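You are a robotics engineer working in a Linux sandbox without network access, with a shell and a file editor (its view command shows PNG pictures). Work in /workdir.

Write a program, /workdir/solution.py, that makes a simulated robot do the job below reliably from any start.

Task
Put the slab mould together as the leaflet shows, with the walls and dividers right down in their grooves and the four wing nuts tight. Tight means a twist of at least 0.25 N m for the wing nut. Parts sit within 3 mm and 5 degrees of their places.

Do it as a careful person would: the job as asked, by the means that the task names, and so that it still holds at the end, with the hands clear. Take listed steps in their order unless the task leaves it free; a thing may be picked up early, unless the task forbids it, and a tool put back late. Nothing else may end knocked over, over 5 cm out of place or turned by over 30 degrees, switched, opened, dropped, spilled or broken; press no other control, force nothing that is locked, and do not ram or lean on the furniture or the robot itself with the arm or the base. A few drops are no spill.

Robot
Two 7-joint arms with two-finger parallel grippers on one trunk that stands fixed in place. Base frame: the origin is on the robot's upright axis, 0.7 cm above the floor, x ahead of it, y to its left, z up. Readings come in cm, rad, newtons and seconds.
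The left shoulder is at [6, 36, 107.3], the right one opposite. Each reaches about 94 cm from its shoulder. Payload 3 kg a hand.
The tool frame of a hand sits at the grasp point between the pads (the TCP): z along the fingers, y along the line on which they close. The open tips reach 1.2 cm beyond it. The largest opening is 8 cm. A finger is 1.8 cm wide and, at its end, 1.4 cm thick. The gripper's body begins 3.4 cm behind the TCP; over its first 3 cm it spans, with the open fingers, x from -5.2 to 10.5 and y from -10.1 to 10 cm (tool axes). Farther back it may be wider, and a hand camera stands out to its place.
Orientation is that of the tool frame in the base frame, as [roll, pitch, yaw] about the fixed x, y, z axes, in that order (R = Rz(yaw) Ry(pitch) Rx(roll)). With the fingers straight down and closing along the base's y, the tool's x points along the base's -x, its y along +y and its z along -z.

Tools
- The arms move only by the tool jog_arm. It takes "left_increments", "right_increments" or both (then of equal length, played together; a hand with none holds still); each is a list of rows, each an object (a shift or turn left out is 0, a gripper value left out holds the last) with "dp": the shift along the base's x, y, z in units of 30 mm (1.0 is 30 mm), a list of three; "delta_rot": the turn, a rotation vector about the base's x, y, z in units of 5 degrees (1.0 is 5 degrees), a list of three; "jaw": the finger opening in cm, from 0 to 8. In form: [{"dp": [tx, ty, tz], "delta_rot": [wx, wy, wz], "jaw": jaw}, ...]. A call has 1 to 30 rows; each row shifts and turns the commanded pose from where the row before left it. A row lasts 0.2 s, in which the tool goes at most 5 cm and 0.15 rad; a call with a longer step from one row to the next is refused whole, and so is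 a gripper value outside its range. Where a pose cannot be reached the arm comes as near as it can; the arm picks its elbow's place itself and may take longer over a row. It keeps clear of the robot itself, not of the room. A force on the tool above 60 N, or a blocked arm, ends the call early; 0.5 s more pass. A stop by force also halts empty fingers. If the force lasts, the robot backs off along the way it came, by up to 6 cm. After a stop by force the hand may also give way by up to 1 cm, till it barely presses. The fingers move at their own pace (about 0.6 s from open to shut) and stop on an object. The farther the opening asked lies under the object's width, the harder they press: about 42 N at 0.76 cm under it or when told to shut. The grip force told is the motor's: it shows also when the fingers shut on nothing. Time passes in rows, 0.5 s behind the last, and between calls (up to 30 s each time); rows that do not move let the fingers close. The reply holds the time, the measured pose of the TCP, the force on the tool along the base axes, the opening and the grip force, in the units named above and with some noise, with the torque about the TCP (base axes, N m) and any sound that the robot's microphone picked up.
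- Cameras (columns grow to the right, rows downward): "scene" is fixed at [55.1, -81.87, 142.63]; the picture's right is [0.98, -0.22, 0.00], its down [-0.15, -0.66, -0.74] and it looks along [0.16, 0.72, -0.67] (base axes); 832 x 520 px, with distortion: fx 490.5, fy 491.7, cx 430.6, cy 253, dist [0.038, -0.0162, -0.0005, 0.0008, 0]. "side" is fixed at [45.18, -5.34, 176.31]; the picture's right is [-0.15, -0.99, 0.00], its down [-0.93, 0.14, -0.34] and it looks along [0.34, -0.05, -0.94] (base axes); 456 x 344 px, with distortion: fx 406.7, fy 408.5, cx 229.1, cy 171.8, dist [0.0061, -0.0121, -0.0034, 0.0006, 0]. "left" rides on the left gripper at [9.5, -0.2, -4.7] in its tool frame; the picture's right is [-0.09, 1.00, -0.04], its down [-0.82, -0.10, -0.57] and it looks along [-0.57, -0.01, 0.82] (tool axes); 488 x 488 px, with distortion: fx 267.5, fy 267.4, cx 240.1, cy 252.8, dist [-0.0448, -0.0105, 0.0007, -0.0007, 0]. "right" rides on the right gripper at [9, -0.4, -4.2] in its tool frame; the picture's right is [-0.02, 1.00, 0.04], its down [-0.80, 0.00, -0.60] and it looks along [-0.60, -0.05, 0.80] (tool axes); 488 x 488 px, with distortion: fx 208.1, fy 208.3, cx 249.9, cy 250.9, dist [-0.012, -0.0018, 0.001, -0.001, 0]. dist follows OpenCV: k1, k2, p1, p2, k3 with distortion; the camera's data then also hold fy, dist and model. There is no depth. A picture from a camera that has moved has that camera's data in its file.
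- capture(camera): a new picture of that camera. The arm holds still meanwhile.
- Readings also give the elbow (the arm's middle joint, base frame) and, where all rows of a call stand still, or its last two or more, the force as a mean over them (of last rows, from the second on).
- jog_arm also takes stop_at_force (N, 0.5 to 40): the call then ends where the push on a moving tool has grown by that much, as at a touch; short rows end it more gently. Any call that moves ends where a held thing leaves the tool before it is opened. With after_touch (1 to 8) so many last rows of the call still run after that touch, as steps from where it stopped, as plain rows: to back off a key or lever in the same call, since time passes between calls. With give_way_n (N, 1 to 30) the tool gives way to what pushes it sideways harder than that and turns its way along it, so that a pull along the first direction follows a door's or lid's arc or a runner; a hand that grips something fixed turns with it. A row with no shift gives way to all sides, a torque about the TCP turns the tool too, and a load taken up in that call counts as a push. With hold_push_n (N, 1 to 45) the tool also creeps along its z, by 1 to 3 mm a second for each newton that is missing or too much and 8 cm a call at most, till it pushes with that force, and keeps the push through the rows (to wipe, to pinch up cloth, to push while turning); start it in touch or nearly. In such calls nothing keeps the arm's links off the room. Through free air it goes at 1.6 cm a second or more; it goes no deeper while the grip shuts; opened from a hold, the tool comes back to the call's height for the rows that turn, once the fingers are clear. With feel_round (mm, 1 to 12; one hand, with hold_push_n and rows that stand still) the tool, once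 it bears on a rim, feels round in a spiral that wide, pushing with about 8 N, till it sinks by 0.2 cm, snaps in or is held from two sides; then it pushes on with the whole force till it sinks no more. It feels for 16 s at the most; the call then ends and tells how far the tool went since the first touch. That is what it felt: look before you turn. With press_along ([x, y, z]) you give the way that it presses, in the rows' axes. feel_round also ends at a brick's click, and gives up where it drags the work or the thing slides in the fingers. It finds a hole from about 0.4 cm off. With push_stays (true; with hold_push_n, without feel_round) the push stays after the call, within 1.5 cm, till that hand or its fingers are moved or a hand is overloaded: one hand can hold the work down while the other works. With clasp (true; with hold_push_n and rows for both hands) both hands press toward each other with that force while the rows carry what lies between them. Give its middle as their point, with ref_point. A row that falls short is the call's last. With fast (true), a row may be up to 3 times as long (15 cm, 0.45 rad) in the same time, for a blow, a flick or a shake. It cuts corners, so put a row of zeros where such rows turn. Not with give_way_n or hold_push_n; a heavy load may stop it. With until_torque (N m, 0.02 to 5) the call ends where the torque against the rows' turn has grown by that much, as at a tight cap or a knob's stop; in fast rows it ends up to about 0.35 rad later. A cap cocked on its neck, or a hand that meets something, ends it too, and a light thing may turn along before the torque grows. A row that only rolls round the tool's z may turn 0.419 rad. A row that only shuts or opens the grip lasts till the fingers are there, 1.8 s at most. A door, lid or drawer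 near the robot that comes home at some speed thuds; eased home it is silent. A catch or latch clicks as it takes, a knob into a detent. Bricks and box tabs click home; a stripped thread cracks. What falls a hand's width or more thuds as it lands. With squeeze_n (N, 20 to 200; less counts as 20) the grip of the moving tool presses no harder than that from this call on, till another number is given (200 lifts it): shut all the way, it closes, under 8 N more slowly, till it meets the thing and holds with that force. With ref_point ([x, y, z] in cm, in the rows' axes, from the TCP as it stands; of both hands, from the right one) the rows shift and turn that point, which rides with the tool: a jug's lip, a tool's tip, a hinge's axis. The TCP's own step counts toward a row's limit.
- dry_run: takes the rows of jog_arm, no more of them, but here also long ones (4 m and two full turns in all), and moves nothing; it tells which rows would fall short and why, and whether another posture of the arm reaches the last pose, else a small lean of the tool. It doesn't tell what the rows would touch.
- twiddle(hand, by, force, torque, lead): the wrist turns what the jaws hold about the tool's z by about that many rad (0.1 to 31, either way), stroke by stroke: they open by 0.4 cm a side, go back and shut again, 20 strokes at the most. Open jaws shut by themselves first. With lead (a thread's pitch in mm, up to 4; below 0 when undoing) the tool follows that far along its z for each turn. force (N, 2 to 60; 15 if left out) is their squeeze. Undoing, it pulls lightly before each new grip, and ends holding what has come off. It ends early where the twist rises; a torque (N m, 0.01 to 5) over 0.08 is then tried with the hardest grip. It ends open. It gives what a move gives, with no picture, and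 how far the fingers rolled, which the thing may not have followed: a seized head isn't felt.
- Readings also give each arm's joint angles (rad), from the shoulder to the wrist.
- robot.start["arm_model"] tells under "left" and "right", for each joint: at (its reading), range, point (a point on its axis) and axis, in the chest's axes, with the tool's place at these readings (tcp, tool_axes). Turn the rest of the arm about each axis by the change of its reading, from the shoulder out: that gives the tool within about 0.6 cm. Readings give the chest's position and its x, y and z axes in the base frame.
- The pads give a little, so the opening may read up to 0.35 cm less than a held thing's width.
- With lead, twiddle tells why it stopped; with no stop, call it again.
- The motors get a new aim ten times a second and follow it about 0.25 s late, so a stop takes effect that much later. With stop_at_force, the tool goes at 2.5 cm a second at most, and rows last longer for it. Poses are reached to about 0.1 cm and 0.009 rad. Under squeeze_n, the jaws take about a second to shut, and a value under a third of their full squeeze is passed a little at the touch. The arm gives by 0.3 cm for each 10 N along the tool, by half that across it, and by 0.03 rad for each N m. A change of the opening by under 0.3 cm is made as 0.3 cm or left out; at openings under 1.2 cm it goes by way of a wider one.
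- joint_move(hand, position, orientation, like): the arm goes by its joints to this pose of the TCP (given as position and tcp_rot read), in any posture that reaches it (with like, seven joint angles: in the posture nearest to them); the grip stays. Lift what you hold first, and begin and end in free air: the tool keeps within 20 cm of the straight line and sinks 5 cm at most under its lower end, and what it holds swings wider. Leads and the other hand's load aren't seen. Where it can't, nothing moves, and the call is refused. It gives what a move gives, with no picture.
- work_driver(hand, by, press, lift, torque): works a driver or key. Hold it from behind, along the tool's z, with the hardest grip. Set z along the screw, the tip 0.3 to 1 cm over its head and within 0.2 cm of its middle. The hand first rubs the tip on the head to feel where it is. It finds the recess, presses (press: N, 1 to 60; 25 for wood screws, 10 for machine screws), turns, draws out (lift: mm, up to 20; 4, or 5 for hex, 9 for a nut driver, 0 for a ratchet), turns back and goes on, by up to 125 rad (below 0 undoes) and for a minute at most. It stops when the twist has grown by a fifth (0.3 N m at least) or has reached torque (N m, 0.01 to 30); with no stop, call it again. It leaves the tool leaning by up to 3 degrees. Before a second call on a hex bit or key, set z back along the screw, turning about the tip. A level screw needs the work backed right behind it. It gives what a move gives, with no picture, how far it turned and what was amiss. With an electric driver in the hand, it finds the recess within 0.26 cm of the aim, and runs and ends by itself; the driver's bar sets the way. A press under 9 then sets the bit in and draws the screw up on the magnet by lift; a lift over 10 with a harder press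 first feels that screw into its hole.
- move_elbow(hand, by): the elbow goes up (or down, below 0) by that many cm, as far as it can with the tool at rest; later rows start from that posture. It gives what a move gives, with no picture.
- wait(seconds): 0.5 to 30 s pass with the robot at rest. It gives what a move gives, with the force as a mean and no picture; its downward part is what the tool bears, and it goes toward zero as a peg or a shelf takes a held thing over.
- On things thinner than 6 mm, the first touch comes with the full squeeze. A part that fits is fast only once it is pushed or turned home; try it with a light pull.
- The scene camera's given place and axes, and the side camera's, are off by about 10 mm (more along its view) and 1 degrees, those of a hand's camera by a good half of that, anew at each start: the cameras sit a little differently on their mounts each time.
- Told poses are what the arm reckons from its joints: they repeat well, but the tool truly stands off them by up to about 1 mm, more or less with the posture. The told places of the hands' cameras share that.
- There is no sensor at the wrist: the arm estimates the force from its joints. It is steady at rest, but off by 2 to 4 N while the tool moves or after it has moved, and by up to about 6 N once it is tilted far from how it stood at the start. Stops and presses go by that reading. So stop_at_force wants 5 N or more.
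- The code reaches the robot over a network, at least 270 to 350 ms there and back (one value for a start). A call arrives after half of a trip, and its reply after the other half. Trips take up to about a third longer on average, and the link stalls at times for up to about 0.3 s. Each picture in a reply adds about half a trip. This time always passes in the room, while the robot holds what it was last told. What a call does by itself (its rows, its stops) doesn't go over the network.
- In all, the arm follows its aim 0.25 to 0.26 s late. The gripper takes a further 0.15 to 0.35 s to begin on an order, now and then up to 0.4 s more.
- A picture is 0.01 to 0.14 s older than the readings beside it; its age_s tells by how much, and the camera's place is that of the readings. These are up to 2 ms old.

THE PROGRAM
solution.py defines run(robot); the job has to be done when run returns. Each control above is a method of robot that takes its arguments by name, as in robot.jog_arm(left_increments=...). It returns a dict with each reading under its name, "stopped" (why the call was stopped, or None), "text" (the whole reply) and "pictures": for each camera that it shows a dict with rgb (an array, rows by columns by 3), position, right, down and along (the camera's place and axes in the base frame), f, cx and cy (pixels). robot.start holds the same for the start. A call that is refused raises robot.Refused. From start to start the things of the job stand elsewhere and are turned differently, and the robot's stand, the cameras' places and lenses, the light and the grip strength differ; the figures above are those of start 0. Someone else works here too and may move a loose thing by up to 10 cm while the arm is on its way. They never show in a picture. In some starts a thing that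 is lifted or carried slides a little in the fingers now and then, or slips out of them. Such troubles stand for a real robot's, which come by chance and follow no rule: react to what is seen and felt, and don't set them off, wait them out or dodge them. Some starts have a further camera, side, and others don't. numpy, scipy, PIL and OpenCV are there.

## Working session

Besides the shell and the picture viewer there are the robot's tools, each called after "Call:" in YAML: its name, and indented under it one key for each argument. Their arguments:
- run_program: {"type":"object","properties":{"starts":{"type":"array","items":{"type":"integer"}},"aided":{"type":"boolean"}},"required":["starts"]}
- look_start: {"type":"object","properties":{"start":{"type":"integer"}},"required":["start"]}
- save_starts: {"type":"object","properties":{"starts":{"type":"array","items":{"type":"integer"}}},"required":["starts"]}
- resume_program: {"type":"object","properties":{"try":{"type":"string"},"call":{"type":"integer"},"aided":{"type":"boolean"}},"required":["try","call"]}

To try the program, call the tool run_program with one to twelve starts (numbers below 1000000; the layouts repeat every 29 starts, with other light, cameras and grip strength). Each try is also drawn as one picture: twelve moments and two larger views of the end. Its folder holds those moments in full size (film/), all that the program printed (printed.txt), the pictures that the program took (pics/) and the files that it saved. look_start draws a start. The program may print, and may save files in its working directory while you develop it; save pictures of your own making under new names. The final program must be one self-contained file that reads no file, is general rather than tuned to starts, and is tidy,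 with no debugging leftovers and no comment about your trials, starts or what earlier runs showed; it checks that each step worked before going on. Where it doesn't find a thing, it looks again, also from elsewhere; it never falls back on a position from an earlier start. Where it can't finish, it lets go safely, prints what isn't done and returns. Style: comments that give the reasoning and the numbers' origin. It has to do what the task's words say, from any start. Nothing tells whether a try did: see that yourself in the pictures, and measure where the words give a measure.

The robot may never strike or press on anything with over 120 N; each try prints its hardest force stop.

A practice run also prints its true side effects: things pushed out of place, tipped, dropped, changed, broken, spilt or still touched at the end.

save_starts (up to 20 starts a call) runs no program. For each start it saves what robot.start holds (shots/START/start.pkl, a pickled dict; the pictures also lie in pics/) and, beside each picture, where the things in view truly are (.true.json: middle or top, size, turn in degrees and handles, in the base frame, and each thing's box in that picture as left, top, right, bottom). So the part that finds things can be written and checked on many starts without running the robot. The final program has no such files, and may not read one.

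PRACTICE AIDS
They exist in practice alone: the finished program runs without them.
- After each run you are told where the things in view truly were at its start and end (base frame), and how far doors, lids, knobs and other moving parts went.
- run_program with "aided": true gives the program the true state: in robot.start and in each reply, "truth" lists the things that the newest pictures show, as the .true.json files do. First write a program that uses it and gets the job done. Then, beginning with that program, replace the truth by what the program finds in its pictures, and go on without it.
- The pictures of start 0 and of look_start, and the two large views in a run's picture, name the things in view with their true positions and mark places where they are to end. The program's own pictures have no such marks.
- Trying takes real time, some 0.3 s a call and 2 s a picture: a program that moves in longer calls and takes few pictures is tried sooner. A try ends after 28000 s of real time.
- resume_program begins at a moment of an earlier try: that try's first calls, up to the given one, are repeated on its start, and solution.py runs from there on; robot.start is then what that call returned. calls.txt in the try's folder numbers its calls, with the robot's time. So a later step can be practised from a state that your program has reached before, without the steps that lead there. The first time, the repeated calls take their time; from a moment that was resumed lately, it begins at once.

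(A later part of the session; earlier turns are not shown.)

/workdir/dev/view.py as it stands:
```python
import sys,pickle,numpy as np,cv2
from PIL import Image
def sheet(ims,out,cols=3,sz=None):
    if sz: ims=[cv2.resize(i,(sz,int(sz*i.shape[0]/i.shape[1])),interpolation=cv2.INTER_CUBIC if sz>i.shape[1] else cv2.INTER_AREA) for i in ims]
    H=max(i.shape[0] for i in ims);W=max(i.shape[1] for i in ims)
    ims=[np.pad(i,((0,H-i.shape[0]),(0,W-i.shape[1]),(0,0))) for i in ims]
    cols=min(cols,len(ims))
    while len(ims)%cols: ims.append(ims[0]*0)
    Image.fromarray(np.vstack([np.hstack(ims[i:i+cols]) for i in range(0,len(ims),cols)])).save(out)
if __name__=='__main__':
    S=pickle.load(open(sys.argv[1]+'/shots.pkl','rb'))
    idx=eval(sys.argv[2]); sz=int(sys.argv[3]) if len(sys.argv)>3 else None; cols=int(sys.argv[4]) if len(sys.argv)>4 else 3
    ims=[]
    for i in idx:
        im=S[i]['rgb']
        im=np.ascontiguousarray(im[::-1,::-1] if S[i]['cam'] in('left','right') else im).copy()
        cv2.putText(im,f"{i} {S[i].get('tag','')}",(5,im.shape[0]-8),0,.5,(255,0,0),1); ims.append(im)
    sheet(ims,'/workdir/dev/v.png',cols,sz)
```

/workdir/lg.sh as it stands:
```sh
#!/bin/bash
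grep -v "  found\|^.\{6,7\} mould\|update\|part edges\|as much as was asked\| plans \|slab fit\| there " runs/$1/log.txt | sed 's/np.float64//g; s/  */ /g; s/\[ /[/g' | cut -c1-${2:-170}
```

```bash
cd /workdir; cat src/e_handling.py; cat dev/scenes.py; grep -n "def hand_pose" -A8 src/a_geom.py
```

```text
# --------------------------------------------------------------------------
# Picking up and setting down
# --------------------------------------------------------------------------

# `grasp` is the tool's pose in the part's frame, `goal` the pose the part is to get.
Plan = collections.namedtuple("Plan", "cost arm part grasp opening goal")
NO_PLAN = Plan(np.inf, *[None] * 5)
BACK_OFF = 12.0  # how far from its grasp a hand is clear of a slab that the other one holds


def tip_depth(lean):
    """How far below the TCP the leaning fingertips end, with 0.2 to spare."""
    return 1.4 * np.cos(np.radians(lean)) + 0.95 * abs(np.sin(np.radians(lean)))


def lies_flat(part):
    return bool(abs(part.pose[2, 2]) < 0.65)


def footing(slab):
    """A frame along the slab, level across it, at the height of its lowest long edge."""
    along = slab.pose[:3, 0]
    across = unit(np.cross(Z, along))
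    frame = pose(slab.centre, np.column_stack([along, across, np.cross(along, across)]))
    return frame @ pose(apply(inverse(frame), slab.corners)[:, 2].min() * Z)


def squared(part):
    """The part as it will stand between shut pads: they set a leaning slab straight."""
    if part.kind == "wing nut" or lies_flat(part):
        return part
    return part.at(footing(part) @ pose(part.shape.high * Z, turn(180 * (part.pose[2, 2] < 0) * X)))


def slab_grasps(part):
    reach, (_, thickness, height) = part.shape.size[0] / 2 - 0.6, part.shape.size
    for offset, yaw in itertools.product(np.linspace(-reach, reach, 2 * int(reach / 1.2) + 1), (0, 180)):
        if lies_flat(part):
            # The other hand has to take it over, 9 away on the side without the camera.
            ahead = offset if yaw else -offset
            for lean, rise in itertools.product((0, -10, 10, -20, 20), np.arange(0, thickness - 0.25, 0.37)):
                if ahead + reach > 9:
                    yield (0.06 * (ahead - 4.5) ** 2 + 0.2 * abs(lean) + 6 * rise,
                           hand_pose((offset, 0, tip_depth(lean) + rise), yaw, lean))
        else:
            low = height < 2.5   # far-leaning pads would hold it by a corner only
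            for lean, depth in itertools.product((0, -10, 10, -20, 20) + (() if low else (-28, 28, -36, -44)),
                                                 (1.2,) if low else (1.2, 0.3)):
                yield (0.3 * abs(offset) + 0.08 * offset ** 2 + (0.2 if low else 0.08) * abs(lean) + (depth < 1),
                       hand_pose((offset, 0, max(height - depth, tip_depth(lean))), yaw, lean))


def nut_grasps(lying):
    for quarter, off in itertools.product(range(0, 360, 90), (0, -15, 15, -30, 30)):
        # Along the bore of a lying nut a finger would jam between the wings, so it
        # takes the hub's top. That is also high enough to clear a board's edge.
        by_top = lying and quarter % 180 == 0
        if by_top:
            leans = (0, 10, 20, 30, -20) if abs(off) < 30 else ()
        else:
            leans = (0, 10, 15, -15, -30) + ((21, 26, 31, -40, -48, -55) if lying and not off else ())
        for lean in leans:
            for aside in (0,) if lean else (0, -0.6, 0.6):
                yield (5 * by_top + 0.2 * abs(lean) + (0.25 if lying else 0.15) * abs(off) + 8 * abs(aside),
                       hand_pose((tip_depth(lean) + 0.7 * by_top) * Z, quarter + off, lean) @ pose(aside * X))


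def grasps(part):
    """Grasps from above as (cost, grasp), the plainest first."""
    if part.kind == "wing nut":   # aimed at the middle of the wings' outer edges
        foot = pose((*apply(part.pose, 0.3 * Z)[:2], part.corners[:, 2].min()), turn(heading(part.pose[:3, 0]) * Z))
        tools = nut_grasps(lies_flat(part))
    else:
        foot, tools = footing(part), slab_grasps(part)
    return sorted(((cost, inverse(part.pose) @ foot @ tool) for cost, tool in tools), key=lambda g: g[0])


def touches(slab, move):
    """The (cost, pose) ways for the shut fingertips to begin a move, given in the slab's footing."""
    foot, (length, thickness, _) = footing(slab), slab.shape.size
    middle = slab.centre[2] - foot[2, 3]
    for yaw, lean, off in itertools.product((0, 90, 180, 270), (0, -20, 20, 30), (0, -0.5, 0.5, -1, 1)):
        half_depth, half_width = (1.5, 0.9) if yaw % 180 else (1.2, 1.4)   # of the fingertips
        on_face = middle + thickness / 2 + tip_depth(lean)
        if not lies_flat(slab):
            spots = [(-np.sign(move[0]) * (length / 2 + half_depth + 0.7), off * (half_width - 0.4),
                      max(middle + 1, tip_depth(lean) + 0.2))]
        elif move[0]:
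            spots = [(off * (length / 2 - 2), aside * slab.shape.size[2], on_face) for aside in (0, -0.25, 0.25)]
        else:   # pressed off its middle, it would swing round when dragged sideways
            spots = [(0, off, on_face)]
        for spot in spots:
            yield abs(off) + abs(spot[1]) + 0.1 * abs(lean), foot @ hand_pose(spot, yaw, lean)


def span(part, tool):
    """The opening at which the pads meet the part."""
    return 2 * abs(apply(inverse(tool), part.corners)[:, 1]).max()


def strain(arm, tool):
    """A cost that grows toward full stretch, a straight wrist or a roll stop; infinite out of reach."""
    if not (arm.reaches(tool, 0.7) and arm.reaches(shifted(tool, 9 * Z), 0.4)):
        return np.inf
    spare, bend, roll = arm.posture(tool)[:3]
    return (max(0.0, 3.0 - spare) + 15 * max(0.0, 1.3 - spare) + 0.5 * max(0.0, 28 - bend)
            + max(0.0, abs(roll - arm.roll_range.mean()) - 100) / 50)


def by_wing_tips(grasp):
    """Whether a grasp on a nut that lies on its side can stand it up: the pads close
    square to the bore, and the hand does not come from the foot's side."""
    return abs(grasp[2, 1]) < 0.1 and grasp[2, 2] < 0.1


@contextlib.contextmanager
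def supposing(part, other_pose):
    true_pose, part.pose = part.pose, other_pose
    try:
        yield
    finally:
        part.pose = true_pose


class Handler(Scene):
    """Plans and does the moves that bring a part from one place to another."""

    def __init__(self, robot):
        super().__init__(robot)
        self.tried = []   # the tool's poses at the latest picks

    def hand_gap(self, arm, tool, opening, part):
        """Room around the fingers at this pose. The bulk of the hand, whose
        place is less sure, needs 0.5 more, and 2 from what it can't rise above."""
        fingers, *bulk = gripper(tool, opening)
        things = self.things(but=[part])
        tall = [thing for thing in things if thing.kind in ("room", "leaflet")]
        return min(fingers.gap(things), *(min(b.gap(things, 1.5) - 0.5, b.gap(tall, 3) - 2) for b in bulk),
                   *(thing.outside(arm.balls(tool)).min() - LINK_RADIUS - 1.6 * (thing in tall) for thing in things))

    def buried(self, part):
        """Whether a slab rests on the part and would come up with it."""
        lifted = part.at(shifted(part.pose, Z))
        return any(lifted.gap([b]) < min(-0.15, part.gap([b]) - 0.2)
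                   for b in self.loose if b is not part and b.kind != "wing nut")

    def plan(self, part, arms, goals, allowed=lambda grasp: True, useful=lambda: True):
        """The cheapest way to bring the part to one of the (cost, pose) goals, or None.
        `useful` is asked with the part at a goal, and tells if the work can go on from there."""
        @functools.lru_cache(maxsize=None)
        def leads_on(k):
            with supposing(part, goals[k][1]):
                return useful()

        if self.buried(part):
            return None
        best, gripped = NO_PLAN, squared(part)
        for (cost, grasp), arm in itertools.product(grasps(gripped), arms):
            tool = gripped.pose @ grasp
            # A part that is still where it was gripped before has had no luck with that grasp.
            failures = sum(np.all(abs(tool - old)[:3, 3] < (0.8, 0.8, 0.5)) and abs(tool[:3, 1] @ old[:3, 1]) > 0.95
                           for old in self.tried)
            if cost >= best.cost or failures > 1 or not allowed(grasp):
                continue
            cost += strain(arm, tool) + 4 * failures
            if cost >= best.cost or min(b.gap([part]) for b in gripper(tool, 8)[1:]) < 0.4:
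                continue
            # Share the free room between the fingers' insides and outsides.
            plays = list(itertools.takewhile(
                lambda play: self.hand_gap(arm, tool, span(part, tool) + 2 * play, part) >= min(play, 0.3) - 0.05,
                [play for play in (0.12, 0.2, 0.3, 0.45, 0.7) if cost + 1.2 / play < best.cost]))
            if not plays:
                continue
            cost, opening = cost + 1.2 / plays[-1], span(part, tool) + 2 * plays[-1]
            for total, k in sorted((cost + extra + strain(arm, goal @ grasp), k) for k, (extra, goal) in enumerate(goals)
                                   if cost + extra < best.cost):
                if total < best.cost and self.hand_gap(arm, goals[k][1] @ grasp, opening, part) > 0 and leads_on(k):
                    best = Plan(total, arm, part, grasp, opening, goals[k][1])
        return best if best.arm else None

    def cost_to_lift(self, part):
        return (self.plan(part, self.arms, [(0, part.pose)]) or NO_PLAN).cost

    def pick(self, plan):
        arm, part = plan.arm, plan.part
        gripped = squared(part)
        tool = gripped.pose @ plan.grasp
        log('pick',arm.name,part.kind,pp(tool),'off',plan.grasp[:3,3],'open',plan.opening,'cost',plan.cost) #D
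        rise = part.corners[:, 2].max() + 2.5 - tool[2, 3]
        self.tried.append(tool)
        self.travel(arm, shifted(tool, rise * Z), plan.opening)
        arm.settle(shifted(tool, rise * Z))
        # Someone may have moved the part while the hand was on its way.
        there = colour_share(part, [arm.look()], self.things(), unseen=1.0)
        log('  there',there,'opening',arm.opening) #D
        if there < 0.4:
            self.loose.remove(part)
            raise Trouble(f"the {part.kind} has moved")
        left = arm.lower(rise)
        if left > 0.3:
            raise Trouble(f"the fingers met something above the {part.kind}")
        by_tips = part.kind == "wing nut" and abs(plan.grasp[0, 1]) > 0.7
        if lies_flat(part) and (by_tips or "divider" in part.kind):
            # On their sides these are gripped very low: find the support by touch.
            arm.lower(0.7, 0.1, 5.0)
            arm.lift(0.06)
        arm.grip(0.0)
        log('  left',left,'grip',arm.opening,'span',span(gripped,tool),'dz',arm.pose[2,3]-tool[2,3],arm.read('ft_force')) #D
        # The pads give, so the opening reads up to 0.35 under the true width.
        width = span(gripped, tool)
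        least = width - 0.4 if part.kind != "wing nut" else part.shape.size[0] - 0.6 if by_tips else 0.6
        if not max(0.15, least) < arm.opening < width + 0.25:
            arm.grip(plan.opening)
            raise Trouble(f"the fingers missed the {part.kind}")
        self.loose.remove(part)
        # Closing centres the part and lines it up; along the pads it stays as it stood.
        held = inverse(plan.grasp)
        held[[0, 2], 3] = (inverse(arm.pose) @ gripped.pose)[[0, 2], 3]
        arm.load, arm.load_width, arm.load_origin = part.at(held), arm.opening, gripped.pose

    def check_load(self, arm):
        if arm.opening < max(0.12, arm.load_width - 0.5):
            kind, arm.load = arm.load.kind, None
            raise Trouble(f"the {kind} slipped out of the fingers")

    def carry(self, arm, goal):
        self.travel(arm, goal @ inverse(arm.load.pose))
        self.check_load(arm)

    def release(self, arm):
        """Let go of the load and rise clear of it; returns it where it was left."""
        part, arm.load = arm.load.at(arm.pose @ arm.load.pose), None
        arm.grip(min(8.0, arm.opening + 1.2))
        arm.lift(part.corners[:, 2].max() + 3 - arm.pose[2, 3])
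        return part

    def set_down(self, arm, goal):
        self.carry(arm, shifted(goal, (RACK + 1) * Z))
        left = arm.lower(RACK + 2.8, 0.25, 5.0)
        log('  set down',pp(arm.pose),'left',left-1.8,arm.read('ft_force')) #D
        arm.lift(0.05)
        part = self.release(arm)
        if part.pose[2, 2] > 0.7:   # it rocks onto its foot
            foot = apply(part.pose, part.shape.low * Z) * (1, 1, 0) + part.at(goal).corners[:, 2].min() * Z
            part.pose = pose(foot - part.shape.low * Z, turn(swing(part.pose[:3, 2], Z)) @ part.pose[:3, :3])
        self.loose.append(part)

    def free_spots(self, arm, part, avoid=()):
        """Plain, level patches on the table or a board with room for the part, as
        (point, yaw), the roomiest first. A nut's patch has room for a leaning hand too."""
        across = arm.side * self.bench.axes[:, 1]
        near = self.bench.middle + (self.bench.inside(self.bench.middle) - 10).clip(None, 15) * -self.bench.axes[:, 0]
        views = self.look_at(arm, [(near + aside * across, 0, 70, 28) for aside in (18, 30, 42)])
        self.update(views)
        grid, found = Grid(near[:2] + 28 * across[:2], (18, 30), 0.5), []
        things = [b for b in self.things(but=[part]) if b.kind not in ("table", "board")] + list(avoid)
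        patch = (Grid((3, 0), (5.2, 2.2), 0.5) if part.kind == "wing nut" else
                 Grid((0, 0), (part.shape.size[0] / 2 + 0.5, 2.2), 0.5)).points(0).reshape(-1, 3)
        for rise in (0, BOARD):
            cells = grid.points(self.bench.height + rise)
            plain = grid.agreed(grid.layers(views, "plain", cells[0, 0, 2], things), 0.4, least=1) > 0.5
            green = grid.agreed(grid.layers(views, "table", cells[0, 0, 2], things), 0.5, least=1) > 0.5
            plain &= (green == (rise == 0)) & (self.bench.inside(cells) > 1.5)
            spots = [s for s in cells[::3, ::3][plain[::3, ::3]] if strain(arm, hand_pose(s + 3 * (X + Z))) == 0]
            for spot, yaw in itertools.product(spots, range(0, 360, 30)):
                if grid.lookup(plain, spot + patch @ turn(yaw * Z).T).all():
                    along = spot + 0.5 * Z + np.outer(np.linspace(-0.5, 0.5, 9), turn(yaw * Z) @ (part.shape.size * X))
                    room = min(b.outside(along).min() * (3 if b.kind == "wing nut" else 1) for b in things)
                    merit = min(room, 12) + min(self.bench.inside(spot), 8) - 0.05 * np.linalg.norm(spot - part.centre)
                    found += [(merit, spot, yaw)] * int(room > 2.5)
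        spots = []
        for _, spot, yaw in sorted(found, key=lambda f: -f[0]):
            alike = [np.linalg.norm(spot - other) for other, other_yaw in spots if other_yaw == yaw]
            if len(alike) < 5 and min(alike, default=9) > 4:
                spots.append((spot, yaw))
        log('free spots',len(found),len(spots),spots[:2]) #D
        return spots

    def plan_aside(self, part, arm, spots, useful):
        """The plan that stands a part on one of the spots. Where a nut that lies on its
        side has no room for that, the plan lays it where it has."""
        lying = part.kind == "wing nut" and part.pose[2, 2] < 0.9

        def resting_at(spot, yaw, tip, roll=0):
            rotation = turn(yaw * Z) @ turn(tip * X) @ turn(roll * Z)
            return pose(spot - (part.shape.corners @ rotation[2]).min() * Z, rotation)

        def goals(tips, yaws):
            roll = heading(part.pose[2, 1::-1]) if lying else 0
            return [(0.05 * rank + 0.07 * (tip - tips[0]) ** 2, resting_at(spot, spot_yaw + yaw, tip, roll))
                    for (rank, (spot, spot_yaw)), yaw, tip in itertools.product(enumerate(spots), yaws, tips)]

        def stand_up():
            # Near the table the hand can lean through 80 degrees at best, but a nut let
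            # go about 30 degrees from upright rocks onto its foot (it topples at 42).
            return self.plan(part, [arm], goals((25, 30, 35, 38), (-90,)), by_wing_tips)

        def stand_up_if_toppled():
            foot = np.r_[part.centre[:2], part.corners[:, 2].min()]
            with supposing(part, resting_at(foot, heading(part.pose[:3, 0]), TOPPLED)):
                return stand_up()

        if lying:
            as_it_lies = goals((angle_between(part.pose[:3, 2], Z),), (0, 90, 180, 270))
            return stand_up() or self.plan(part, [arm], as_it_lies, useful=lambda: useful() or stand_up_if_toppled())
        if part.pose[2, 2] < -0.65:   # a divider on its head is let go leaning, to be stood up from its side
            return self.plan(part, [arm], goals((160,), (0,)))
        return self.plan(part, [arm], goals((0,), (0, 90) if part.kind == "wing nut" else (0,)), useful=useful)

    def move_aside(self, parts, avoid=(), useful=lambda part: True):
        """Bring the first of these parts that can be moved to a place with room around it."""
        arm = self.nearest_arm(parts[0].centre)
        spots = self.free_spots(arm, parts[0], avoid)
        for part in parts:
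            plan_now = functools.partial(self.plan_aside, part, arm, spots, functools.partial(useful, part))
            if part in self.loose and (part is parts[-1] or plan_now()):
                self.inspect(arm, part)
                plan = part in self.loose and plan_now()
                if plan:
                    log('aside',part.kind,'to',plan.goal[:3,3],plan.goal[2,:3],pp(plan.goal@plan.grasp)) #D
                    self.pick(plan)
                    self.set_down(arm, plan.goal)
            if part not in self.loose:   # moved, or seen elsewhere: plan afresh
                return
        if not self.shove_free(parts[-1]):
            raise Trouble(f"found no way to move the {parts[0].kind}")

    def cost_if_pushed(self, part, push, cost_after):
        """The cost of the work that follows a push; infinite where the part can't go there."""
        moved, glance = part.at(shifted(part.pose, push)), 0.06 * np.linalg.norm(push)   # it slides along what it grazes
        cost = sum(3 if b.kind == "wing nut" else np.inf for b in self.things(but=[part])
                   if moved.gap([b]) < min(-0.1 if b.kind == "board" else 0.05, part.gap([b], 2) - 0.15 - glance))
        if cost == np.inf or self.bench.inside((moved.corners + moved.centre) / 2).min() < 0:
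            return np.inf
        with supposing(part, moved.pose):
            return cost + cost_after() + np.linalg.norm(push)

    def shove(self, part, cost_after):
        """Move a part with the shut fingertips till it juts out past whatever stands too
        near for a finger: push it by its end or, where it lies flat, drag it by its face.
        `cost_after` is asked with the part moved. Returns whether there was a way to."""
        foot, flat, options = footing(part), lies_flat(part), []
        moves = [way * distance * X for way in (-1, 1) for distance in (3.5, 6, 9, 12)]
        for move in moves + flat * [distance * Y for distance in (-4, -2, 2, 4)]:
            push = foot[:3, :3] @ move * (1, 1, 0)
            cost = self.cost_if_pushed(part, push, cost_after)
            for arm, (extra, start) in itertools.product(self.arms, touches(part, move)) if cost < np.inf else ():
                tools = [shifted(start, share * (push + 0.7 * unit(push))) for share in np.linspace(0, 1, 6)]
                total = cost + extra + max(strain(arm, tools[0]), strain(arm, tools[-1]))
                if total < np.inf and (not flat or self.bench.inside(tools[-1][:3, 3]) > 1.5):
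                    options.append((total, arm, tools))
        for _, arm, tools in sorted(options, key=lambda o: o[0]):
            if all(self.hand_gap(arm, tool, 0, part) > 0.1 for tool in tools[::-1]):
                log('shove',part.kind,len(options),_,pp(tools[0]),(tools[-1]-tools[0])[:2,3]) #D
                self.push(part, arm, tools[0], tools[-1])
                return True
        log('shove',part.kind,len(options),[]) #D
        return False

    def shove_free(self, part):
        """Shove a part that can't be gripped to where it can or, failing that, more into
        the open. Returns whether that was needed and could be done."""
        def crowding(limit=np.inf):
            near = [b.outside(part.points) < 2.5 for b in self.things(but=[part]) if b.kind not in ("table", "board")]
            percent = 100 * np.any(near, axis=0).mean()
            return percent if percent < limit else np.inf

        return self.cost_to_lift(part) == np.inf and (self.shove(part, functools.partial(self.cost_to_lift, part))
                                                      or self.shove(part, functools.partial(crowding, crowding() - 5)))

    def push(self, part, arm, start, end):
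        way = unit((end - start)[:3, 3])
        self.travel(arm, shifted(start, 5 * Z), 0)
        if lies_flat(part):
            arm.lower(6)
            # The rubber pads hold it better than the table does.
            arm.slide(shifted(arm.aim, (end - start)[:3, 3]), 0.3, hold_push_n=6, stop_at_force=15)
            arm.aim = arm.pose
        elif arm.lower(5) < 0.3:
            arm.slide(end, 0.3, stop_at_force=10)
            arm.slide(shifted(arm.aim, -0.7 * way))
        part.pose = shifted(part.pose, max(0, (arm.pose - start)[:3, 3] @ way) * way)
        arm.lift(5)

    def plan_taking(self, first, goals, way, gap):
        """The plan by which the other hand, its camera facing this way along the part,
        takes the part to a goal from this far beside the first hand."""
        part, taker, opening = first.part, first.arm.other, first.part.shape.size[1] + 3.5
        holding, best = gripper(first.grasp, 8), NO_PLAN
        for cost, grasp in grasps(part.at(pose())):
            if cost < best.cost and way * grasp[0, 0] > 0 and all(b.gap(holding, gap) >= gap for b in gripper(grasp, opening)):
                for extra, goal in goals:
                    total = cost + extra + strain(taker, goal @ grasp)
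                    if total < best.cost and self.hand_gap(taker, goal @ grasp, opening - 2, part) > 0:
                        best = Plan(total, taker, part, grasp, opening, goal)
        return best

    def meeting_place(self, first, second):
        """The part's pose, above the mould, at which both hands can hold it; or None."""
        options, tilt = [], turn(swing((first.grasp + second.grasp)[:3, 2], -Z))
        for x, y, yaw in itertools.product((52, 58, 64), (-10, 0, 10), range(0, 360, 15)):
            meeting = pose((x, y, self.mould.centre[2] + 17), turn(yaw * Z) @ tilt)
            tools = {plan.arm: [meeting @ plan.grasp @ pose(-back * Z) for back in (0, BACK_OFF)] for plan in (first, second)}
            cost = sum(strain(arm, tool) for arm in tools for tool in tools[arm])
            if cost < np.inf and all(self.clearance(arm, tool, 8) >= 2 for arm in tools for tool in tools[arm]):
                room = first.arm.room(tools[first.arm][0], tools[second.arm][1])
                options += [(cost - room + 0.1 * abs(y) + 0.1 * abs(x - 64), meeting)] * int(room > 3.2)
        log('meet',first.part.kind,first.cost,first.grasp[:3,3],second.cost,second.grasp[:3,3],len(options)) #D
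        return min(options, key=lambda o: o[0], default=(0, None))[1]

    def plan_hand_over(self, part, goals):
        """A slab that lies flat can be gripped by its edges only, and has to go in by its
        faces. Returns one plan to bring it to where the hands meet, both canted by 45
        degrees, and one for the other hand to take it on to a goal."""
        firsts = [self.plan(part, [arm], [(0, part.pose)], lambda grasp, way=way: way * grasp[0, 0] > 0)
                  for arm in self.arms for way in (-1, 1)]
        pairs = [(first, self.plan_taking(first, goals, way, gap))
                 for first in filter(None, firsts) for way in (-1, 1) for gap in (2, 4)]
        for first, second in sorted(pairs, key=lambda pair: pair[0].cost + pair[1].cost):
            meeting = self.meeting_place(first, second) if second.arm else None
            if meeting is not None:
                return first._replace(goal=meeting), second
        raise Trouble(f"found no way to stand the {part.kind} up")

    def hand_over(self, first, second):
        holder, taker = first.arm, second.arm
        self.park(taker)
        self.pick(first)
        self.carry(holder, first.goal)
        tool = holder.pose @ holder.load.pose @ second.grasp
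        self.travel(taker, tool @ pose(-BACK_OFF * Z), second.opening)
        if not taker.slide(tool, 0.5, stop_at_force=12):
            taker.grip(0.0)
        log('handover',pp(holder.pose),pp(taker.pose),apart(taker.pose,tool),taker.opening,holder.opening,taker.read('ft_force')) #D
        if not -0.25 < taker.opening - first.part.shape.size[1] < 0.3:
            taker.grip(second.opening)
            taker.slide(tool @ pose(-BACK_OFF * Z))
            raise Trouble(f"the other hand missed the {first.part.kind}")
        taker.load, holder.load = first.part.at(inverse(second.grasp)), None
        taker.load.pose[2, 3] += (inverse(taker.pose) @ tool)[2, 3]
        holder.grip(8.0)
        holder.slide(holder.aim @ pose(-BACK_OFF * Z))
        taker.load_width, taker.load_origin = taker.opening, second.goal

    def nearest_arm(self, point):
        return min(self.arms, key=lambda arm: np.linalg.norm(point - arm.shoulder))
# recorded surveys of all layouts; scene(run) gives a Job without a robot
import sys,zlib; _a=sys.argv; sys.argv=['x']
exec(open('/workdir/dev/fit.py').read()); sys.argv=_a
cal=pickle.load(open('/workdir/dev/cal.pkl','rb')); _log=log
RUNS=sorted(['010_start%d'%s for s in {k[0] for k in cal}]+[os.path.basename(r) for r in glob.glob('/workdir/runs/020_*')]+['014_start%d'%s for s in (2,8,9,11,15)],key=lambda r:int(r.split('start')[1])%29)
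RUNS=[r for r in RUNS if r!='020_start48']+['022_start77']
num=lambda r:int(r.split('start')[1])
def views_of(run):
    s=num(run)
    if run.startswith('010'):
        V,arms=load_views(f'/workdir/runs/{run}'); V=[v for v in V if v]
        for h in arms: arms[h].mount,T,sc,arms[h].white=cal[s,h]
        return [v for v in V if v.tag!='survey'],[v for v in V if v.tag=='survey'],T,sc
    V,arms,N,_=load_run(run); st=dec(pickle.loads(zlib.decompress(N['cp'][sorted(N['cp'])[3 if run=='014_start11' else 1]])))
    V=[v for v in V if (182.4 if run=='014_start11' else 0)<v.pic['t']<=st['_readings']['t']]; n=next(i for i,v in enumerate(V) if v.arm.name=='right')+6
    while V[n-1].arm.name=='left' or np.linalg.norm(V[n-1].project(st['mould'].centre)-(244,180))>110: n-=1
    return V[:n],V[n:],st['mould'].pose,st['shapes']['base'].scale
def scene(run,fresh=False,find=True):
    global log
    V,vs,T,sc=views_of(run); J=Job(FRobot(num(run))); f=f'/workdir/dev/scene{run}.pkl'
    if fresh or not os.path.exists(f):
        J.shapes={k:Shape(SOLIDS[k],sc,.25 if k=='wing nut' else .5) for k in SIZES}; J.mould=Body('base',J.shapes['base'],T)
        J.bench=Bench(V+vs,J.mould); J.fixtures=J.bench.fixtures; J.room=J.bench.room; J.boards=J.bench.boards(vs,J.mould)
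        if not find: return J,V,vs
        l,log=log,lambda *a:0; J.update(vs); log=l
        pickle.dump(enc({k:v for k,v in J.__dict__.items() if k not in ('robot','arms')}),open(f,'wb'))
    J.__dict__.update(dec(pickle.load(open(f,'rb'))))
    return J,V,vs
96:def hand_pose(at, yaw=0.0, lean=0.0):
97-    """Fingers down, the camera facing `yaw`; `lean` swings the tips that way."""
98-    return pose(at, turn(yaw * Z) @ turn(-lean * Y) @ np.diag([-1.0, 1.0, -1.0]))
99-
100-
```

```bash
cd /workdir; ./lg.sh 032_start214 230 | awk '$1>820 && $1<965' | head -40; echo; ./lg.sh 032_start224 200 | awk '$1>200 && $1<620' | head -70
```

```text
 829.6 WALL [-0.06 -0.08 -0.14] 0.94 3
 829.6 WALL [0.06 0.01 -0.02] 0.90 3
 849.7 board [0.04 -0.06] 0.80 [0.5, 0.47, 0.42] [80.06 -30.33]
 849.7 pick right clamp bar [76.7 -36.4 77. ] y-14 tilt0 off [1.3 -0. 0.79] open 2.31 cost 18.45
 863.6 TROUBLE the fingers met something above the clamp bar
 863.6 CHECKPOINT 351 ('clamp bar',) cpu 133
 880.8 WALL [-0.04 -0.08 -0.11] 0.94 3
 880.8 WALL [0.05 -0. -0.05] 0.90 3
 900.9 board [0.03 -0.02] 0.10 [0.58, 0.53, 0.48] [80.03 -30.35]
 900.9 pick right clamp bar [67.7 -38. 77.2] y-13 tilt10 off [10.43 -0. 0.93] open 2.31 cost 40.74
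 915.6 TROUBLE the fingers met something above the clamp bar
 915.6 CHECKPOINT 367 ('clamp bar',) cpu 146
 932.8 WALL [-0.06 -0.08 -0.12] 0.94 3
 932.8 WALL [0.06 -0.01 -0.05] 0.92 3
 953.6 board [-0.04 0.04] 0.10 [0.54, 0.5, 0.45] [80.08 -30.32]
 953.6 pick right clamp bar [67.9 -34.2 77.2] y-14 tilt10 off [10.43 0. 0.93] open 2.31 cost 44.83

 206.5 pulled None [array([4.7, 0.1, 0.9]), array([1.9, -0.2, 0.8])]
 227.5 CHECKPOINT 77 ('long wall',) cpu 54
 243.5 pick left long wall [79.1 23.7 79.3] y174 tilt0 off [0. 0. 1.44] open 2.53 cost 4.97
 257.0 left 0.03 grip 1.12 span 1.13 dz -0.01 [1. -1.4 2. ]
 257.0 vantage [70.8 -19.6 92. ] y135 tilt44 0.04
 257.0 elbow right 0.77 0.32 2
 275.8 in hand [0.01 0.04 0.16] [-0. -0.07 0.02] shares [0.84, 0.78] arms [-0.06 0.04 -0.03] views [32, 33]
 275.8 hover error [-0.02 -0.07 7.49] [-0.18 -0.43 -0.63]
 281.1 in hand [-0.04 0.06 -0.03] [-0. -0.79 -0.02] shares [0.69, 0.63] arms [-0.06 0.05 -0.04] views [34, 35]
 281.1 hover error [-0.02 0.06 -0.01] [-0.23 -0.7 0.46]
 290.7 in hand [0.01 0.02 0.1 ] [0. -1. -0.02] shares [0.65, 0.59] arms [-0.03 0.04 -0. ] views [36, 37]
 290.7 entered [0.71 0.12] off [0.02 0.03] [-0.14 -1.32 -0.31] [-0.8 -0.5 0.1]
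 300.1 in hand [0.03 -0.01 0.04] [0. -1.27 -0. ] shares [0.65, 0.58] arms [-0.04 0.04 -0. ] views [38, 39]
 300.1 entered [0.78 0.09] off [0.01 -0.02] [0.04 -1.56 0.03] [-2.3 2.3 5.9]
 309.4 in hand [0.05 0.03 0.01] [0. -1.38 -0.02] shares [0.67, 0.61] arms [-0.04 0.04 0. ] views [40, 41]
 309.4 entered [0.84 0.06] off [0.03 0. ] [0.07 -1.76 -0.17] [-1.1 1.7 4.8]
 312.2 in hand [-0. 0.02 -0.15] [-0. 0.55 -0.03] shares [0.65, 0.59] arms [-0.06 0.03 -0.02] views [42, 43]
 312.2 hover error [0.07 -0.03 -0.2 ] [0.21 -0.23 0.24]
 321.7 in hand [0.01 0.05 0.1 ] [0. -0.84 -0.01] shares [0.72, 0.66] arms [-0.04 0.04 -0. ] views [44, 45]
 321.7 entered [0.63 0.11] off [0.04 0.08] [-0.09 -1.18 0.01] [-0.8 0.4 2. ]
 331.0 in hand [0. 0.03 0.03] [0. -1.36 -0.01] shares [0.66, 0.6] arms [0.01 0.05 -0.01] views [46, 47]
 331.0 entered [0.88 0.11] off [0.01 0.06] [0.11 -1.74 -0. ] [-0.5 0.5 4. ]
 340.4 in hand [0.09 -0.01 -0.03] [0. -1.97 -0. ] shares [0.67, 0.61] arms [-0.04 0.05 -0.04] views [48, 49]
 340.4 entered [0.84 0.13] off [0.02 0.04] [0.21 -1.62 -0.08] [1. 0.3 8.9]
 343.1 in hand [0.02 0.09 -0.06] [-0. 0.43 -0.02] shares [0.67, 0.6] arms [-0.02 0.04 0.01] views [50, 51]
 343.1 hover error [0.16 -0.01 -0.1 ] [0.01 -0.64 -0.06]
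 352.8 in hand [-0.05 0.04 0.05] [0. -0.83 0. ] shares [0.68, 0.63] arms [-0. 0.07 -0.04] views [52, 53]
 352.8 entered [0.81 0.15] off [0.01 0.05] [0.02 -1.48 -0.15] [-0.9 1.4 0.8]
 362.2 in hand [0.08 0.03 0.04] [0. -0.94 0.02] shares [0.68, 0.62] arms [-0.04 0.04 0. ] views [54, 55]
 362.2 entered [0.77 0.13] off [0.01 0.03] [-0.11 -1.45 0.07] [-1.6 1.6 4.3]
 371.6 in hand [0.07 0.03 0.01] [-0. -2.36 0.02] shares [0.72, 0.66] arms [-0.06 0.04 -0.01] views [56, 57]
 371.6 entered [0.8 0.15] off [0.03 0.06] [-0.13 -1.47 -0.07] [-2.2 4.7 6.1]
 374.4 TROUBLE the long wall does not go in
 374.4 CHECKPOINT 140 ('long wall',) cpu 67
 383.1 elbow left 0.80 0.14 1
 393.7 set down [79.3 23.8 79.4] y174 tilt11 left 0.45 [1. -1.6 -0.2]
 416.4 pick left long wall [79.6 28.4 79.3] y174 tilt0 off [0. 0. 1.44] open 2.53 cost 4.87
 431.8 left 0.02 grip 1.12 span 1.13 dz 0.04 [0.1 -1.6 -0.3]
 431.8 vantage [70.6 -19.4 92. ] y135 tilt44 0.04
 446.7 in hand [-0.14 0.02 0.13] [-0. -0.65 0.03] shares [0.71, 0.65] arms [-0.07 0.12 -0.04] views [62, 63]
 446.7 hover error [-0.14 -0.05 7.54] [0.2 -1.06 -0.49]
 452.2 in hand [0.12 0.07 0.05] [-0. -0.56 -0.02] shares [0.7, 0.64] arms [-0.05 0.03 -0.01] views [64, 65]
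 452.2 hover error [0.09 0.05 -0.01] [0.06 -0.77 0.77]
 461.9 in hand [0.04 0.07 0.1 ] [0. -1.05 -0. ] shares [0.68, 0.64] arms [-0.03 0.03 -0.02] views [66, 67]
 461.9 entered [0.67 0.08] off [0. 0.08] [-0.34 -1.35 0.04] [-1.8 -1. 2.6]
 471.4 in hand [0.01 0.04 0.02] [0. -1.51 -0. ] shares [0.65, 0.59] arms [-0.05 0.02 0.02] views [68, 69]
 471.4 entered [0.9 0.07] off [0.03 -0.02] [0.13 -1.87 0.01] [0.4 -0.9 3.6]
 480.7 in hand [0.05 0.03 0. ] [0. -1.98 -0.01] shares [0.64, 0.57] arms [-0.05 0. 0.02] views [70, 71]
 480.7 entered [0.92 0.09] off [0.03 0.01] [-0.01 -1.89 -0.24] [-2.9 1.8 17.6]
 483.7 in hand [-0.02 0.07 -0.14] [-0. 0.85 -0.01] shares [0.68, 0.65] arms [-0.07 0.02 -0.03] views [72, 73]
 483.7 hover error [0.07 -0.03 -0.11] [-0.01 -0.1 -0.2 ]
 493.5 in hand [0.01 0.05 0.14] [0. -1.07 -0.01] shares [0.68, 0.63] arms [-0.04 0.03 0.03] views [74, 75]
 493.5 entered [0.82 0.11] off [0.03 0.05] [0.08 -1.61 -0.05] [-1.4 -1.1 0.5]
 502.9 in hand [0.02 0.03 0.03] [0. -0.93 -0.01] shares [0.64, 0.58] arms [-0. 0.02 0.05] views [76, 77]
 502.9 entered [0.73 0.1 ] off [-0.04 0.01] [0.16 -1.41 -0.08] [-0.3 0.5 3.8]
 512.4 in hand [0.1 0.02 -0.01] [0. -1.95 0.01] shares [0.64, 0.58] arms [-0.04 0. 0.01] views [78, 79]
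 512.4 entered [0.89 0.09] off [-0.02 0.04] [-0.05 -1.8 -0.04] [1.1 0.6 6.4]
 515.0 in hand [0. 0.03 -0.13] [-0. 0.9 0. ] shares [0.71, 0.65] arms [-0.06 0. -0.04] views [80, 81]
 515.0 hover error [0.06 -0.03 -0.13] [-0.22 -0.2 -0.11]
 524.5 in hand [-0.01 0.03 0.11] [0. -1. -0.] shares [0.68, 0.62] arms [-0.01 0.01 -0. ] views [82, 83]
 524.5 entered [0.75 0.13] off [0.01 0.05] [-0.01 -1.4 -0.02] [-3. -0.2 2.9]
 534.0 in hand [0.04 0.03 -0.02] [0. -1.28 0.01] shares [0.65, 0.59] arms [-0.02 -0. -0. ] views [84, 85]
 534.0 entered [0.85 0.1 ] off [0.02 0.04] [-0.18 -1.68 -0.02] [-1. 0.3 1.7]
 543.3 in hand [0.08 0.05 0.02] [-0. -2.39 0.02] shares [0.68, 0.63] arms [-0.03 0.02 -0.02] views [86, 87]
 543.3 entered [0.85 0.11] off [0.02 0.04] [0.16 -1.68 -0.01] [-1. 2.9 6.7]
 545.9 TROUBLE the long wall does not go in
 545.9 CHECKPOINT 211 ('long wall',) cpu 81
 563.8 set down [79.7 28.4 79.6] y174 tilt12 left 0.50 [-0.1 -1.3 -0.7]
 586.2 pick left long wall [77.9 23.9 79.3] y174 tilt0 off [1.21 0. 1.44] open 2.53 cost 5.20
 599.6 left -0.05 grip 1.12 span 1.13 dz -0.04 [0.5 -0.5 1.8]
```

```bash
cd /workdir; ./lg.sh 032_start224 150 | awk '$1>580 && $1<1200' | grep -v "in hand" | tail -42; grep -n "scale\|calib" runs/032_start224/log.txt | head; ls runs/032_start224; cat dev/at.py | head -30
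```

```text
 880.7 TROUBLE the long wall does not go in
 880.7 CHECKPOINT 348 ('long wall',) cpu 108
 898.3 set down [80.3 23.6 79.5] y174 tilt9 left 0.42 [0.6 -1.7 1.3]
 920.9 pick left long wall [78.4 28.5 79.3] y174 tilt0 off [1.21 -0. 1.44] open 2.53 cost 5.06
 934.1 left -0.02 grip 1.12 span 1.13 dz 0.01 [-0.1 0. 1.9]
 934.1 vantage [72.1 -15.1 98.4] y150 tilt30 0.05
 948.5 hover error [-0.03 0.08 7.69] [0.13 0.02 0.01]
 954.1 hover error [0. 0.01 -0.19] [0.19 -1.38 0.62]
 956.4 hover error [-0.02 -0.06 -0.04] [-0.33 0.41 -0.32]
 966.0 entered [0.63 0.6 ] off [-0.06 0.03] [0.09 -0.09 0.12] [-1.2 -2.1 1.5]
 969.8 pressed -0.18 [-3.5 3.7 9.1]
 973.9 SEATED long wall [-0.01 0.05 -0.11] [-0.04 -0.45 0.06]
 973.9 CHECKPOINT 386 ('long wall',) cpu 117
 990.8 pick left long wall [77.9 23.8 79.4] y-5 tilt0 off [1.21 -0. 1.44] open 2.53 cost 3.08
1004.7 left 0.01 grip 1.12 span 1.13 dz 0.07 [0.4 -0.8 1.5]
1004.7 vantage [63.5 -22.3 92.1] y60 tilt44 0.04
1017.2 hover error [0.14 -0.02 7.59] [-0.15 0.21 0.33]
1023.0 hover error [-0.07 0.04 0.07] [-0.13 0.7 -0.13]
1032.6 entered [0.55 0.51] off [-0.1 0.04] [-0.08 -0.09 -0.31] [-1. 2.2 1.8]
1036.8 pressed -0.03 [-1.2 -1. 1.5]
1040.0 SEATED long wall [-0.03 0.06 -0.02] [0. 0.05 0.01]
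1040.0 CHECKPOINT 416 ('short wall',) cpu 123
1060.3 pick left short wall [84.2 18. 79.3] y174 tilt10 off [0. 0. 1.44] open 2.53 cost 5.41
1076.6 left -0.03 grip 1.12 span 1.13 dz -0.01 [1.9 -2.1 1.7]
1076.6 vantage [64.9 -14.1 96.7] y90 tilt44 0.04
1085.9 hover error [0.02 -0.03 2.87] [-0.01 -0.55 0.45]
1089.4 hover error [-0. -0.06 0.01] [0.03 -0.28 -0.09]
1099.0 entered [0.76 0.74] off [-0. 0.03] [-0.06 -0.09 -0.41] [0.5 0.2 -0.5]
1106.3 pressed 0.04 [0. 0.1 0.9]
1109.4 SEATED short wall [-0.06 0.02 -0.01] [-0.13 0.37 0.17]
1109.4 CHECKPOINT 445 ('short wall',) cpu 136
1127.2 pick left short wall [83.7 13.3 79.3] y174 tilt10 off [0. 0. 1.44] open 2.53 cost 3.40
1138.3 left -0.01 grip 1.12 span 1.13 dz -0.05 [1.2 -0.8 0.3]
1138.3 vantage [64.9 -35.3 96.6] y90 tilt44 0.04
1149.0 hover error [-0.04 0.03 2.87] [0.07 0.87 -0.12]
1152.6 hover error [-0.02 0.1 -0. ] [0.21 -0.14 -0.1 ]
1162.2 entered [0.6 0.69] off [0.05 -0.02] [-0.16 0.33 -0.06] [0.4 0. -0.3]
1169.4 pressed 0.11 [0.6 0.3 1.1]
1172.7 SEATED short wall [0. 0. -0.01] [0.13 -0.12 0.07]
1172.7 CHECKPOINT 473 ('white divider',) cpu 141
1172.7 elbow left 1.96 0.31 1
1197.9 pick right white divider [76.2 -30.6 78.9] y-2 tilt0 off [0. 0. 1.11] open 1.78 cost 2.91
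calls.txt
film
film.png
log.txt
pics
printed.txt
shots.pkl
solution.py
# at.py run:t run:t ...  -> last picture before time t
exec(open('/workdir/dev/off.py').read())
ims=[]
for a in sys.argv[1:]:
    r,t=a.split(':'); S=pickle.load(open(f'/workdir/runs/{r}/shots.pkl','rb'))[0]
    i=max(i for i,p in enumerate(S) if p['t']<=float(t)); im=np.ascontiguousarray(cv2.imdecode(S[i]['png'],1)[::-1,::-1])
    cv2.putText(im,f"{r} #{i} {S[i]['t']}",(5,480),0,.5,(255,0,0),1); ims.append(im)
sheet(ims,'/workdir/dev/v.png',3)
```

```bash
cd /workdir; cat dev/wrap.py; cat dev/off.py; cat dev/fit.py | head -60; ls dev
```

```text
# ---- development wrapper (not part of the final program)
import pickle as _pickle, time as _time, traceback as _tb
np.set_printoptions(suppress=True,precision=2,linewidth=220)
SH=[]; LOG=[]; NOTES={}; _RD=[None]
def log(*a):
    LOG.append('%6.1f '%(_RD[0]['t'] if _RD[0] else 0)+' '.join('%.2f'%x if isinstance(x,(float,np.floating)) else str(x) for x in a))
def pp(T): return '%s y%.0f tilt%.0f'%(T[:3,3].round(1),heading(-T[:3,0]),angle_between(T[:3,2],-Z))
_vinit=View.__init__
def _vi(s,pic,arm,hands):
    _vinit(s,pic,arm,hands)
    if not hands: return
    p={k:v for k,v in pic.items() if k!='rgb'}
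    p.update(cam=arm.name,tcp=arm.pose[:3,3],R=arm.pose[:3,:3],jaw=arm.opening,other=(arm.other.pose,arm.other.opening),t=arm.readings['t'],png=cv2.imencode('.png',pic['rgb'])[1])
    s.index=len(SH); SH.append(p)
View.__init__=_vi
_send=Arm.send
def _sd(s,rows,**o):
    _RD[0]=s.readings
    q0=s.read('joint angles'); st=_send(s,rows,**o)
    NOTES.setdefault('calls',[]).append((CALLS[0],s.readings['t'],s.name,len(rows),o,st,s.pose,s.read('joint angles'),s.read('elbow'),s.opening,s.read('ft_force'),s.read('wrist_torque'),s.readings['text']))
    if st and 'blocked' in st: log('  joints',q0,s.read('joint angles'),s.read('elbow'),pp(s.pose))
    snd=[l for l in s.readings.get('text','').split('\n') if 'sound' in l.lower() or 'heard' in l.lower() or 'short' in l.lower()]
    if st or snd: log('  STOP',s.name,str(st)[:130],s.read('ft_force'),str(snd)[:200] if snd else '')
    return st
Arm.send=_sd
def dump(J):
    NOTES['arms']={a.name:(a.mount,a.white) for a in J.arms}
    _pickle.dump((SH,NOTES),open('shots.pkl','wb')); open('log.txt','w').write('\n'.join(LOG)+'\n')
def snap(J): return dict(mould=J.mould.pose.copy(),scale=J.mould.shape.scale,loose=[(b.kind,b.pose.copy()) for b in J.loose],n=len(SH))

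CALLS=[0]
class Counting:
    def __init__(s,r): s._r=r; s.start=r.start; s.Refused=r.Refused
    def __getattr__(s,n):
        f=getattr(s._r,n)
        def g(*a,**k):
            CALLS[0]+=1
            return f(*a,**k)
        return g
def enc(o):
    if isinstance(o,(Shape,Body,Bench,Grid)): return ('@',type(o).__name__,enc(o.__dict__))
    if isinstance(o,dict): return {k:enc(v) for k,v in o.items()}
    if isinstance(o,list): return [enc(v) for v in o]
    return o
def dec(o):
    if isinstance(o,tuple) and len(o)==3 and isinstance(o[0],str) and o[0]=='@':
        c={'Shape':Shape,'Body':Body,'Bench':Bench,'Grid':Grid,'Board':Board}[o[1]]; x=c.__new__(c); x.__dict__=dec(o[2]); return x
    if isinstance(o,dict): return {k:dec(v) for k,v in o.items()}
    if isinstance(o,list): return [dec(v) for v in o]
    return o
def checkpoint(J,tag):
    import zlib
    st=enc({k:v for k,v in J.__dict__.items() if k not in ('robot','arms','duties','troubles','slots','setbacks')})
    st['_arms']=[enc({k:v for k,v in a.__dict__.items() if k in ('mount','white','load','load_width','load_origin')}) for a in J.arms]
    st['_readings']={k:v for k,v in J.arms[0].readings.items() if k not in ('pictures','text')}
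    st['_cams']=[{k:v for k,v in a.camera.__dict__.items() if k in ('told','focal','middle','distortion')} for a in J.arms]
    NOTES.setdefault('cp',{})[CALLS[0]]=zlib.compress(_pickle.dumps(st)); log('CHECKPOINT',CALLS[0],tag,'cpu %.0f'%_time.process_time())
def restore(robot,blob):
    import zlib
    st=dec(_pickle.loads(zlib.decompress(blob)))
    start=dict(st.pop('_readings')); start.update({k:v for k,v in robot.start.items() if k.startswith(('left_','right_')) or k=='t'})
    start['pictures']={n:dict(rgb=np.zeros((488,488,3),'uint8'),right=X,down=Y,along=Z,position=X,f=1,cx=1,cy=1) for n in ('left','right')}
    robot.start=start; J=Job(robot)
    for a,d,c in zip(J.arms,st.pop('_arms'),st.pop('_cams')): a.__dict__.update(d); a.camera.__dict__.update(c)
    J.__dict__.update(st); J.room=J.bench.room; return J
"""offline helpers: load recorded shots into the program's own classes"""
import sys,glob,pickle,time,os
sys.path.insert(0,'/workdir/dev')
from view import sheet
from lay import things
for f in sorted(glob.glob('/workdir/src/*.py')): exec(compile(open(f).read(),f,'exec'))
np.set_printoptions(suppress=True,precision=3,linewidth=200)
class FArm:
    def __init__(s,name): s.name=name; s.mount=np.zeros(6); s.white=np.full(3,.6); s.side=1 if name=='left' else -1
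def load_views(path,t0=-1,t1=1e9):
    S=pickle.load(open(path+'/shots.pkl','rb'))
    if isinstance(S,tuple): S=S[0]
    arms={n:FArm(n) for n in ('left','right')}; V=[]
    for p in S:
        if p['cam'] not in arms or not t0<p.get('t',0)<=t1: V.append(None); continue
        if 'png' in p: p['rgb']=cv2.imdecode(p['png'],1)
        hands=gripper(pose(p['tcp'],p['R']),p.get('jaw',8))[:2]
        if 'other' in p: hands+=gripper(*p['other'])
        v=View(p,arms[p['cam']],hands); v.tag=p.get('tag',''); v.pic=p; V.append(v)
    return V,arms
KIND={'slab':'base','long m':'long wall','short m':'short wall','long w':'white divider','short b':'blue divider','clamp':'clamp bar','wing':'wing nut'}
def kind_of(t): return next((v for k,v in KIND.items() if t['name'].startswith(k)),None)
def overlay(v,bodies,others=None,k=2,crop=None,meas=True):
    im=cv2.resize((v.light**(1/2.2)*255).astype('uint8'),None,fx=k,fy=k,interpolation=cv2.INTER_CUBIC)
    for b in bodies:
        P,u,n,g=v.edges(b,others if others is not None else bodies)
        if not len(P): continue
        d,w=v.offsets(u,n,3)
        for q,dd,ww in zip(u,d,w):
            x,y=np.rint((q+.5)*k-.5).astype(int); im[y:y+1+(k>2),x:x+1+(k>2)]=(0,255,0) if abs(dd)<1 and ww>.2 else (255,0,0)
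    if crop:
        c=((v.project(crop[0])+.5)*k).astype(int).clip(crop[1]*k,im.shape[0]-crop[1]*k); im=im[c[1]-crop[1]*k:c[1]+crop[1]*k,c[0]-crop[1]*k:c[0]+crop[1]*k]
    return np.ascontiguousarray(im[::-1,::-1])
NOTES={}
def log(*a): print(' '.join('%.2f'%x if isinstance(x,(float,np.floating)) else str(x) for x in a))
def pp(T): return '%s y%.0f tilt%.0f'%(T[:3,3].round(1),heading(-T[:3,0]),angle_between(T[:3,2],-Z))
class FRobot:
    def __init__(s,n): s.start=pickle.load(open(f'/workdir/shots/{n%29}/start.pkl','rb'))
    Refused=KeyError
exec(open('/workdir/dev/off.py').read())
def load_run(run):
    V,arms=load_views('/workdir/runs/'+run); N=pickle.load(open('/workdir/runs/'+run+'/shots.pkl','rb'))[1]
    for h in arms: arms[h].mount,arms[h].white=N['arms'][h]
    import zlib
    st=dec(pickle.loads(zlib.decompress(N['cp'][max(N['cp'])])))
    return V,arms,N,st
w=open('/workdir/dev/wrap.py').read(); exec(w[w.index('def enc'):w.index('def checkpoint')])
def fit_of(N,st,V,i):
    f=next(f for f in N['fits'] if i in [k[0] for k in f[0]])
    for k,t,td in f[0]: V[k].trim=t.copy(); V[k].told=td
    sh=st['shapes']
    solids=[apply(p,c) for k,p in f[4] for c in sh[k].solids]
    return Body(f[1],sh[f[1]],f[2]),Body('base',Shape(sh['base'].solids+solids),f[3]),[V[k[0]] for k in f[0]]
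if sys.argv[0].endswith('fit.py'):
    V,arms,N,st=load_run(sys.argv[1]); ims=[]
    for i in eval(sys.argv[2]):
        p,m,_=fit_of(N,st,V,i); ims.append(overlay(V[i],[p,m],k=2))
    cv2.imwrite('/workdir/dev/v.png',np.hstack(ims)[...,::-1])
at.py
cachelost.py
cal.pkl
cal0.py
calls.py
cases
collect1.py
collect2.py
cp.py
drops.py
e1.py
e2.py
e3.py
e4.py
e5.py
e6.py
e7.py
ed.py
fallen.py
fit.py
geo.py
kin.py
lay.png
lay.py
lib0.py
lost.py
m0.png
m1.png
m2.png
main.py
meas1.py
meas2.py
meas3.py
mont.py
mount0.pkl
nf_old.py
nutpicks.py
nutview.py
off.py
plan31.py
planlost.py
plans.py
plans_dbg.py
replay.py
scene010_start0.pkl
scene010_start1.pkl
scene010_start10.pkl
scene010_start12.pkl
scene010_start13.pkl
scene010_start14.pkl
scene010_start16.pkl
scene010_start25.pkl
scene010_start3.pkl
scene010_start4.pkl
scene010_start6.pkl
scene010_start7.pkl
scene014_start11.pkl
scene014_start15.pkl
scene014_start2.pkl
scene014_start8.pkl
scene014_start9.pkl
scene020_start34.pkl
scene020_start46.pkl
scene020_start47.pkl
scene020_start48.pkl
scene020_start49.pkl
scene020_start50.pkl
scene020_start51.pkl
scene020_start52.pkl
scene020_start53.pkl
scene020_start55.pkl
scene020_start56.pkl
scene020_start57.pkl
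scene022_start29.pkl
scene022_start33.pkl
scene022_start36.pkl
scene022_start40.pkl
scene022_start43.pkl
scene022_start75.pkl
scene022_start77.pkl
scenes.py
smoke.py
summ.py
t1.py
t2.py
tboard.py
tfall.py
tfall2.py
tilt.py
tlost.py
two.sh
v.png
v2.png
view.py
vis0.py
wrap.py
x1.py
x10.py
x2.py
x3.py
x4.py
x5.py
x6.py
x7.py
x8.py
x9.py
```

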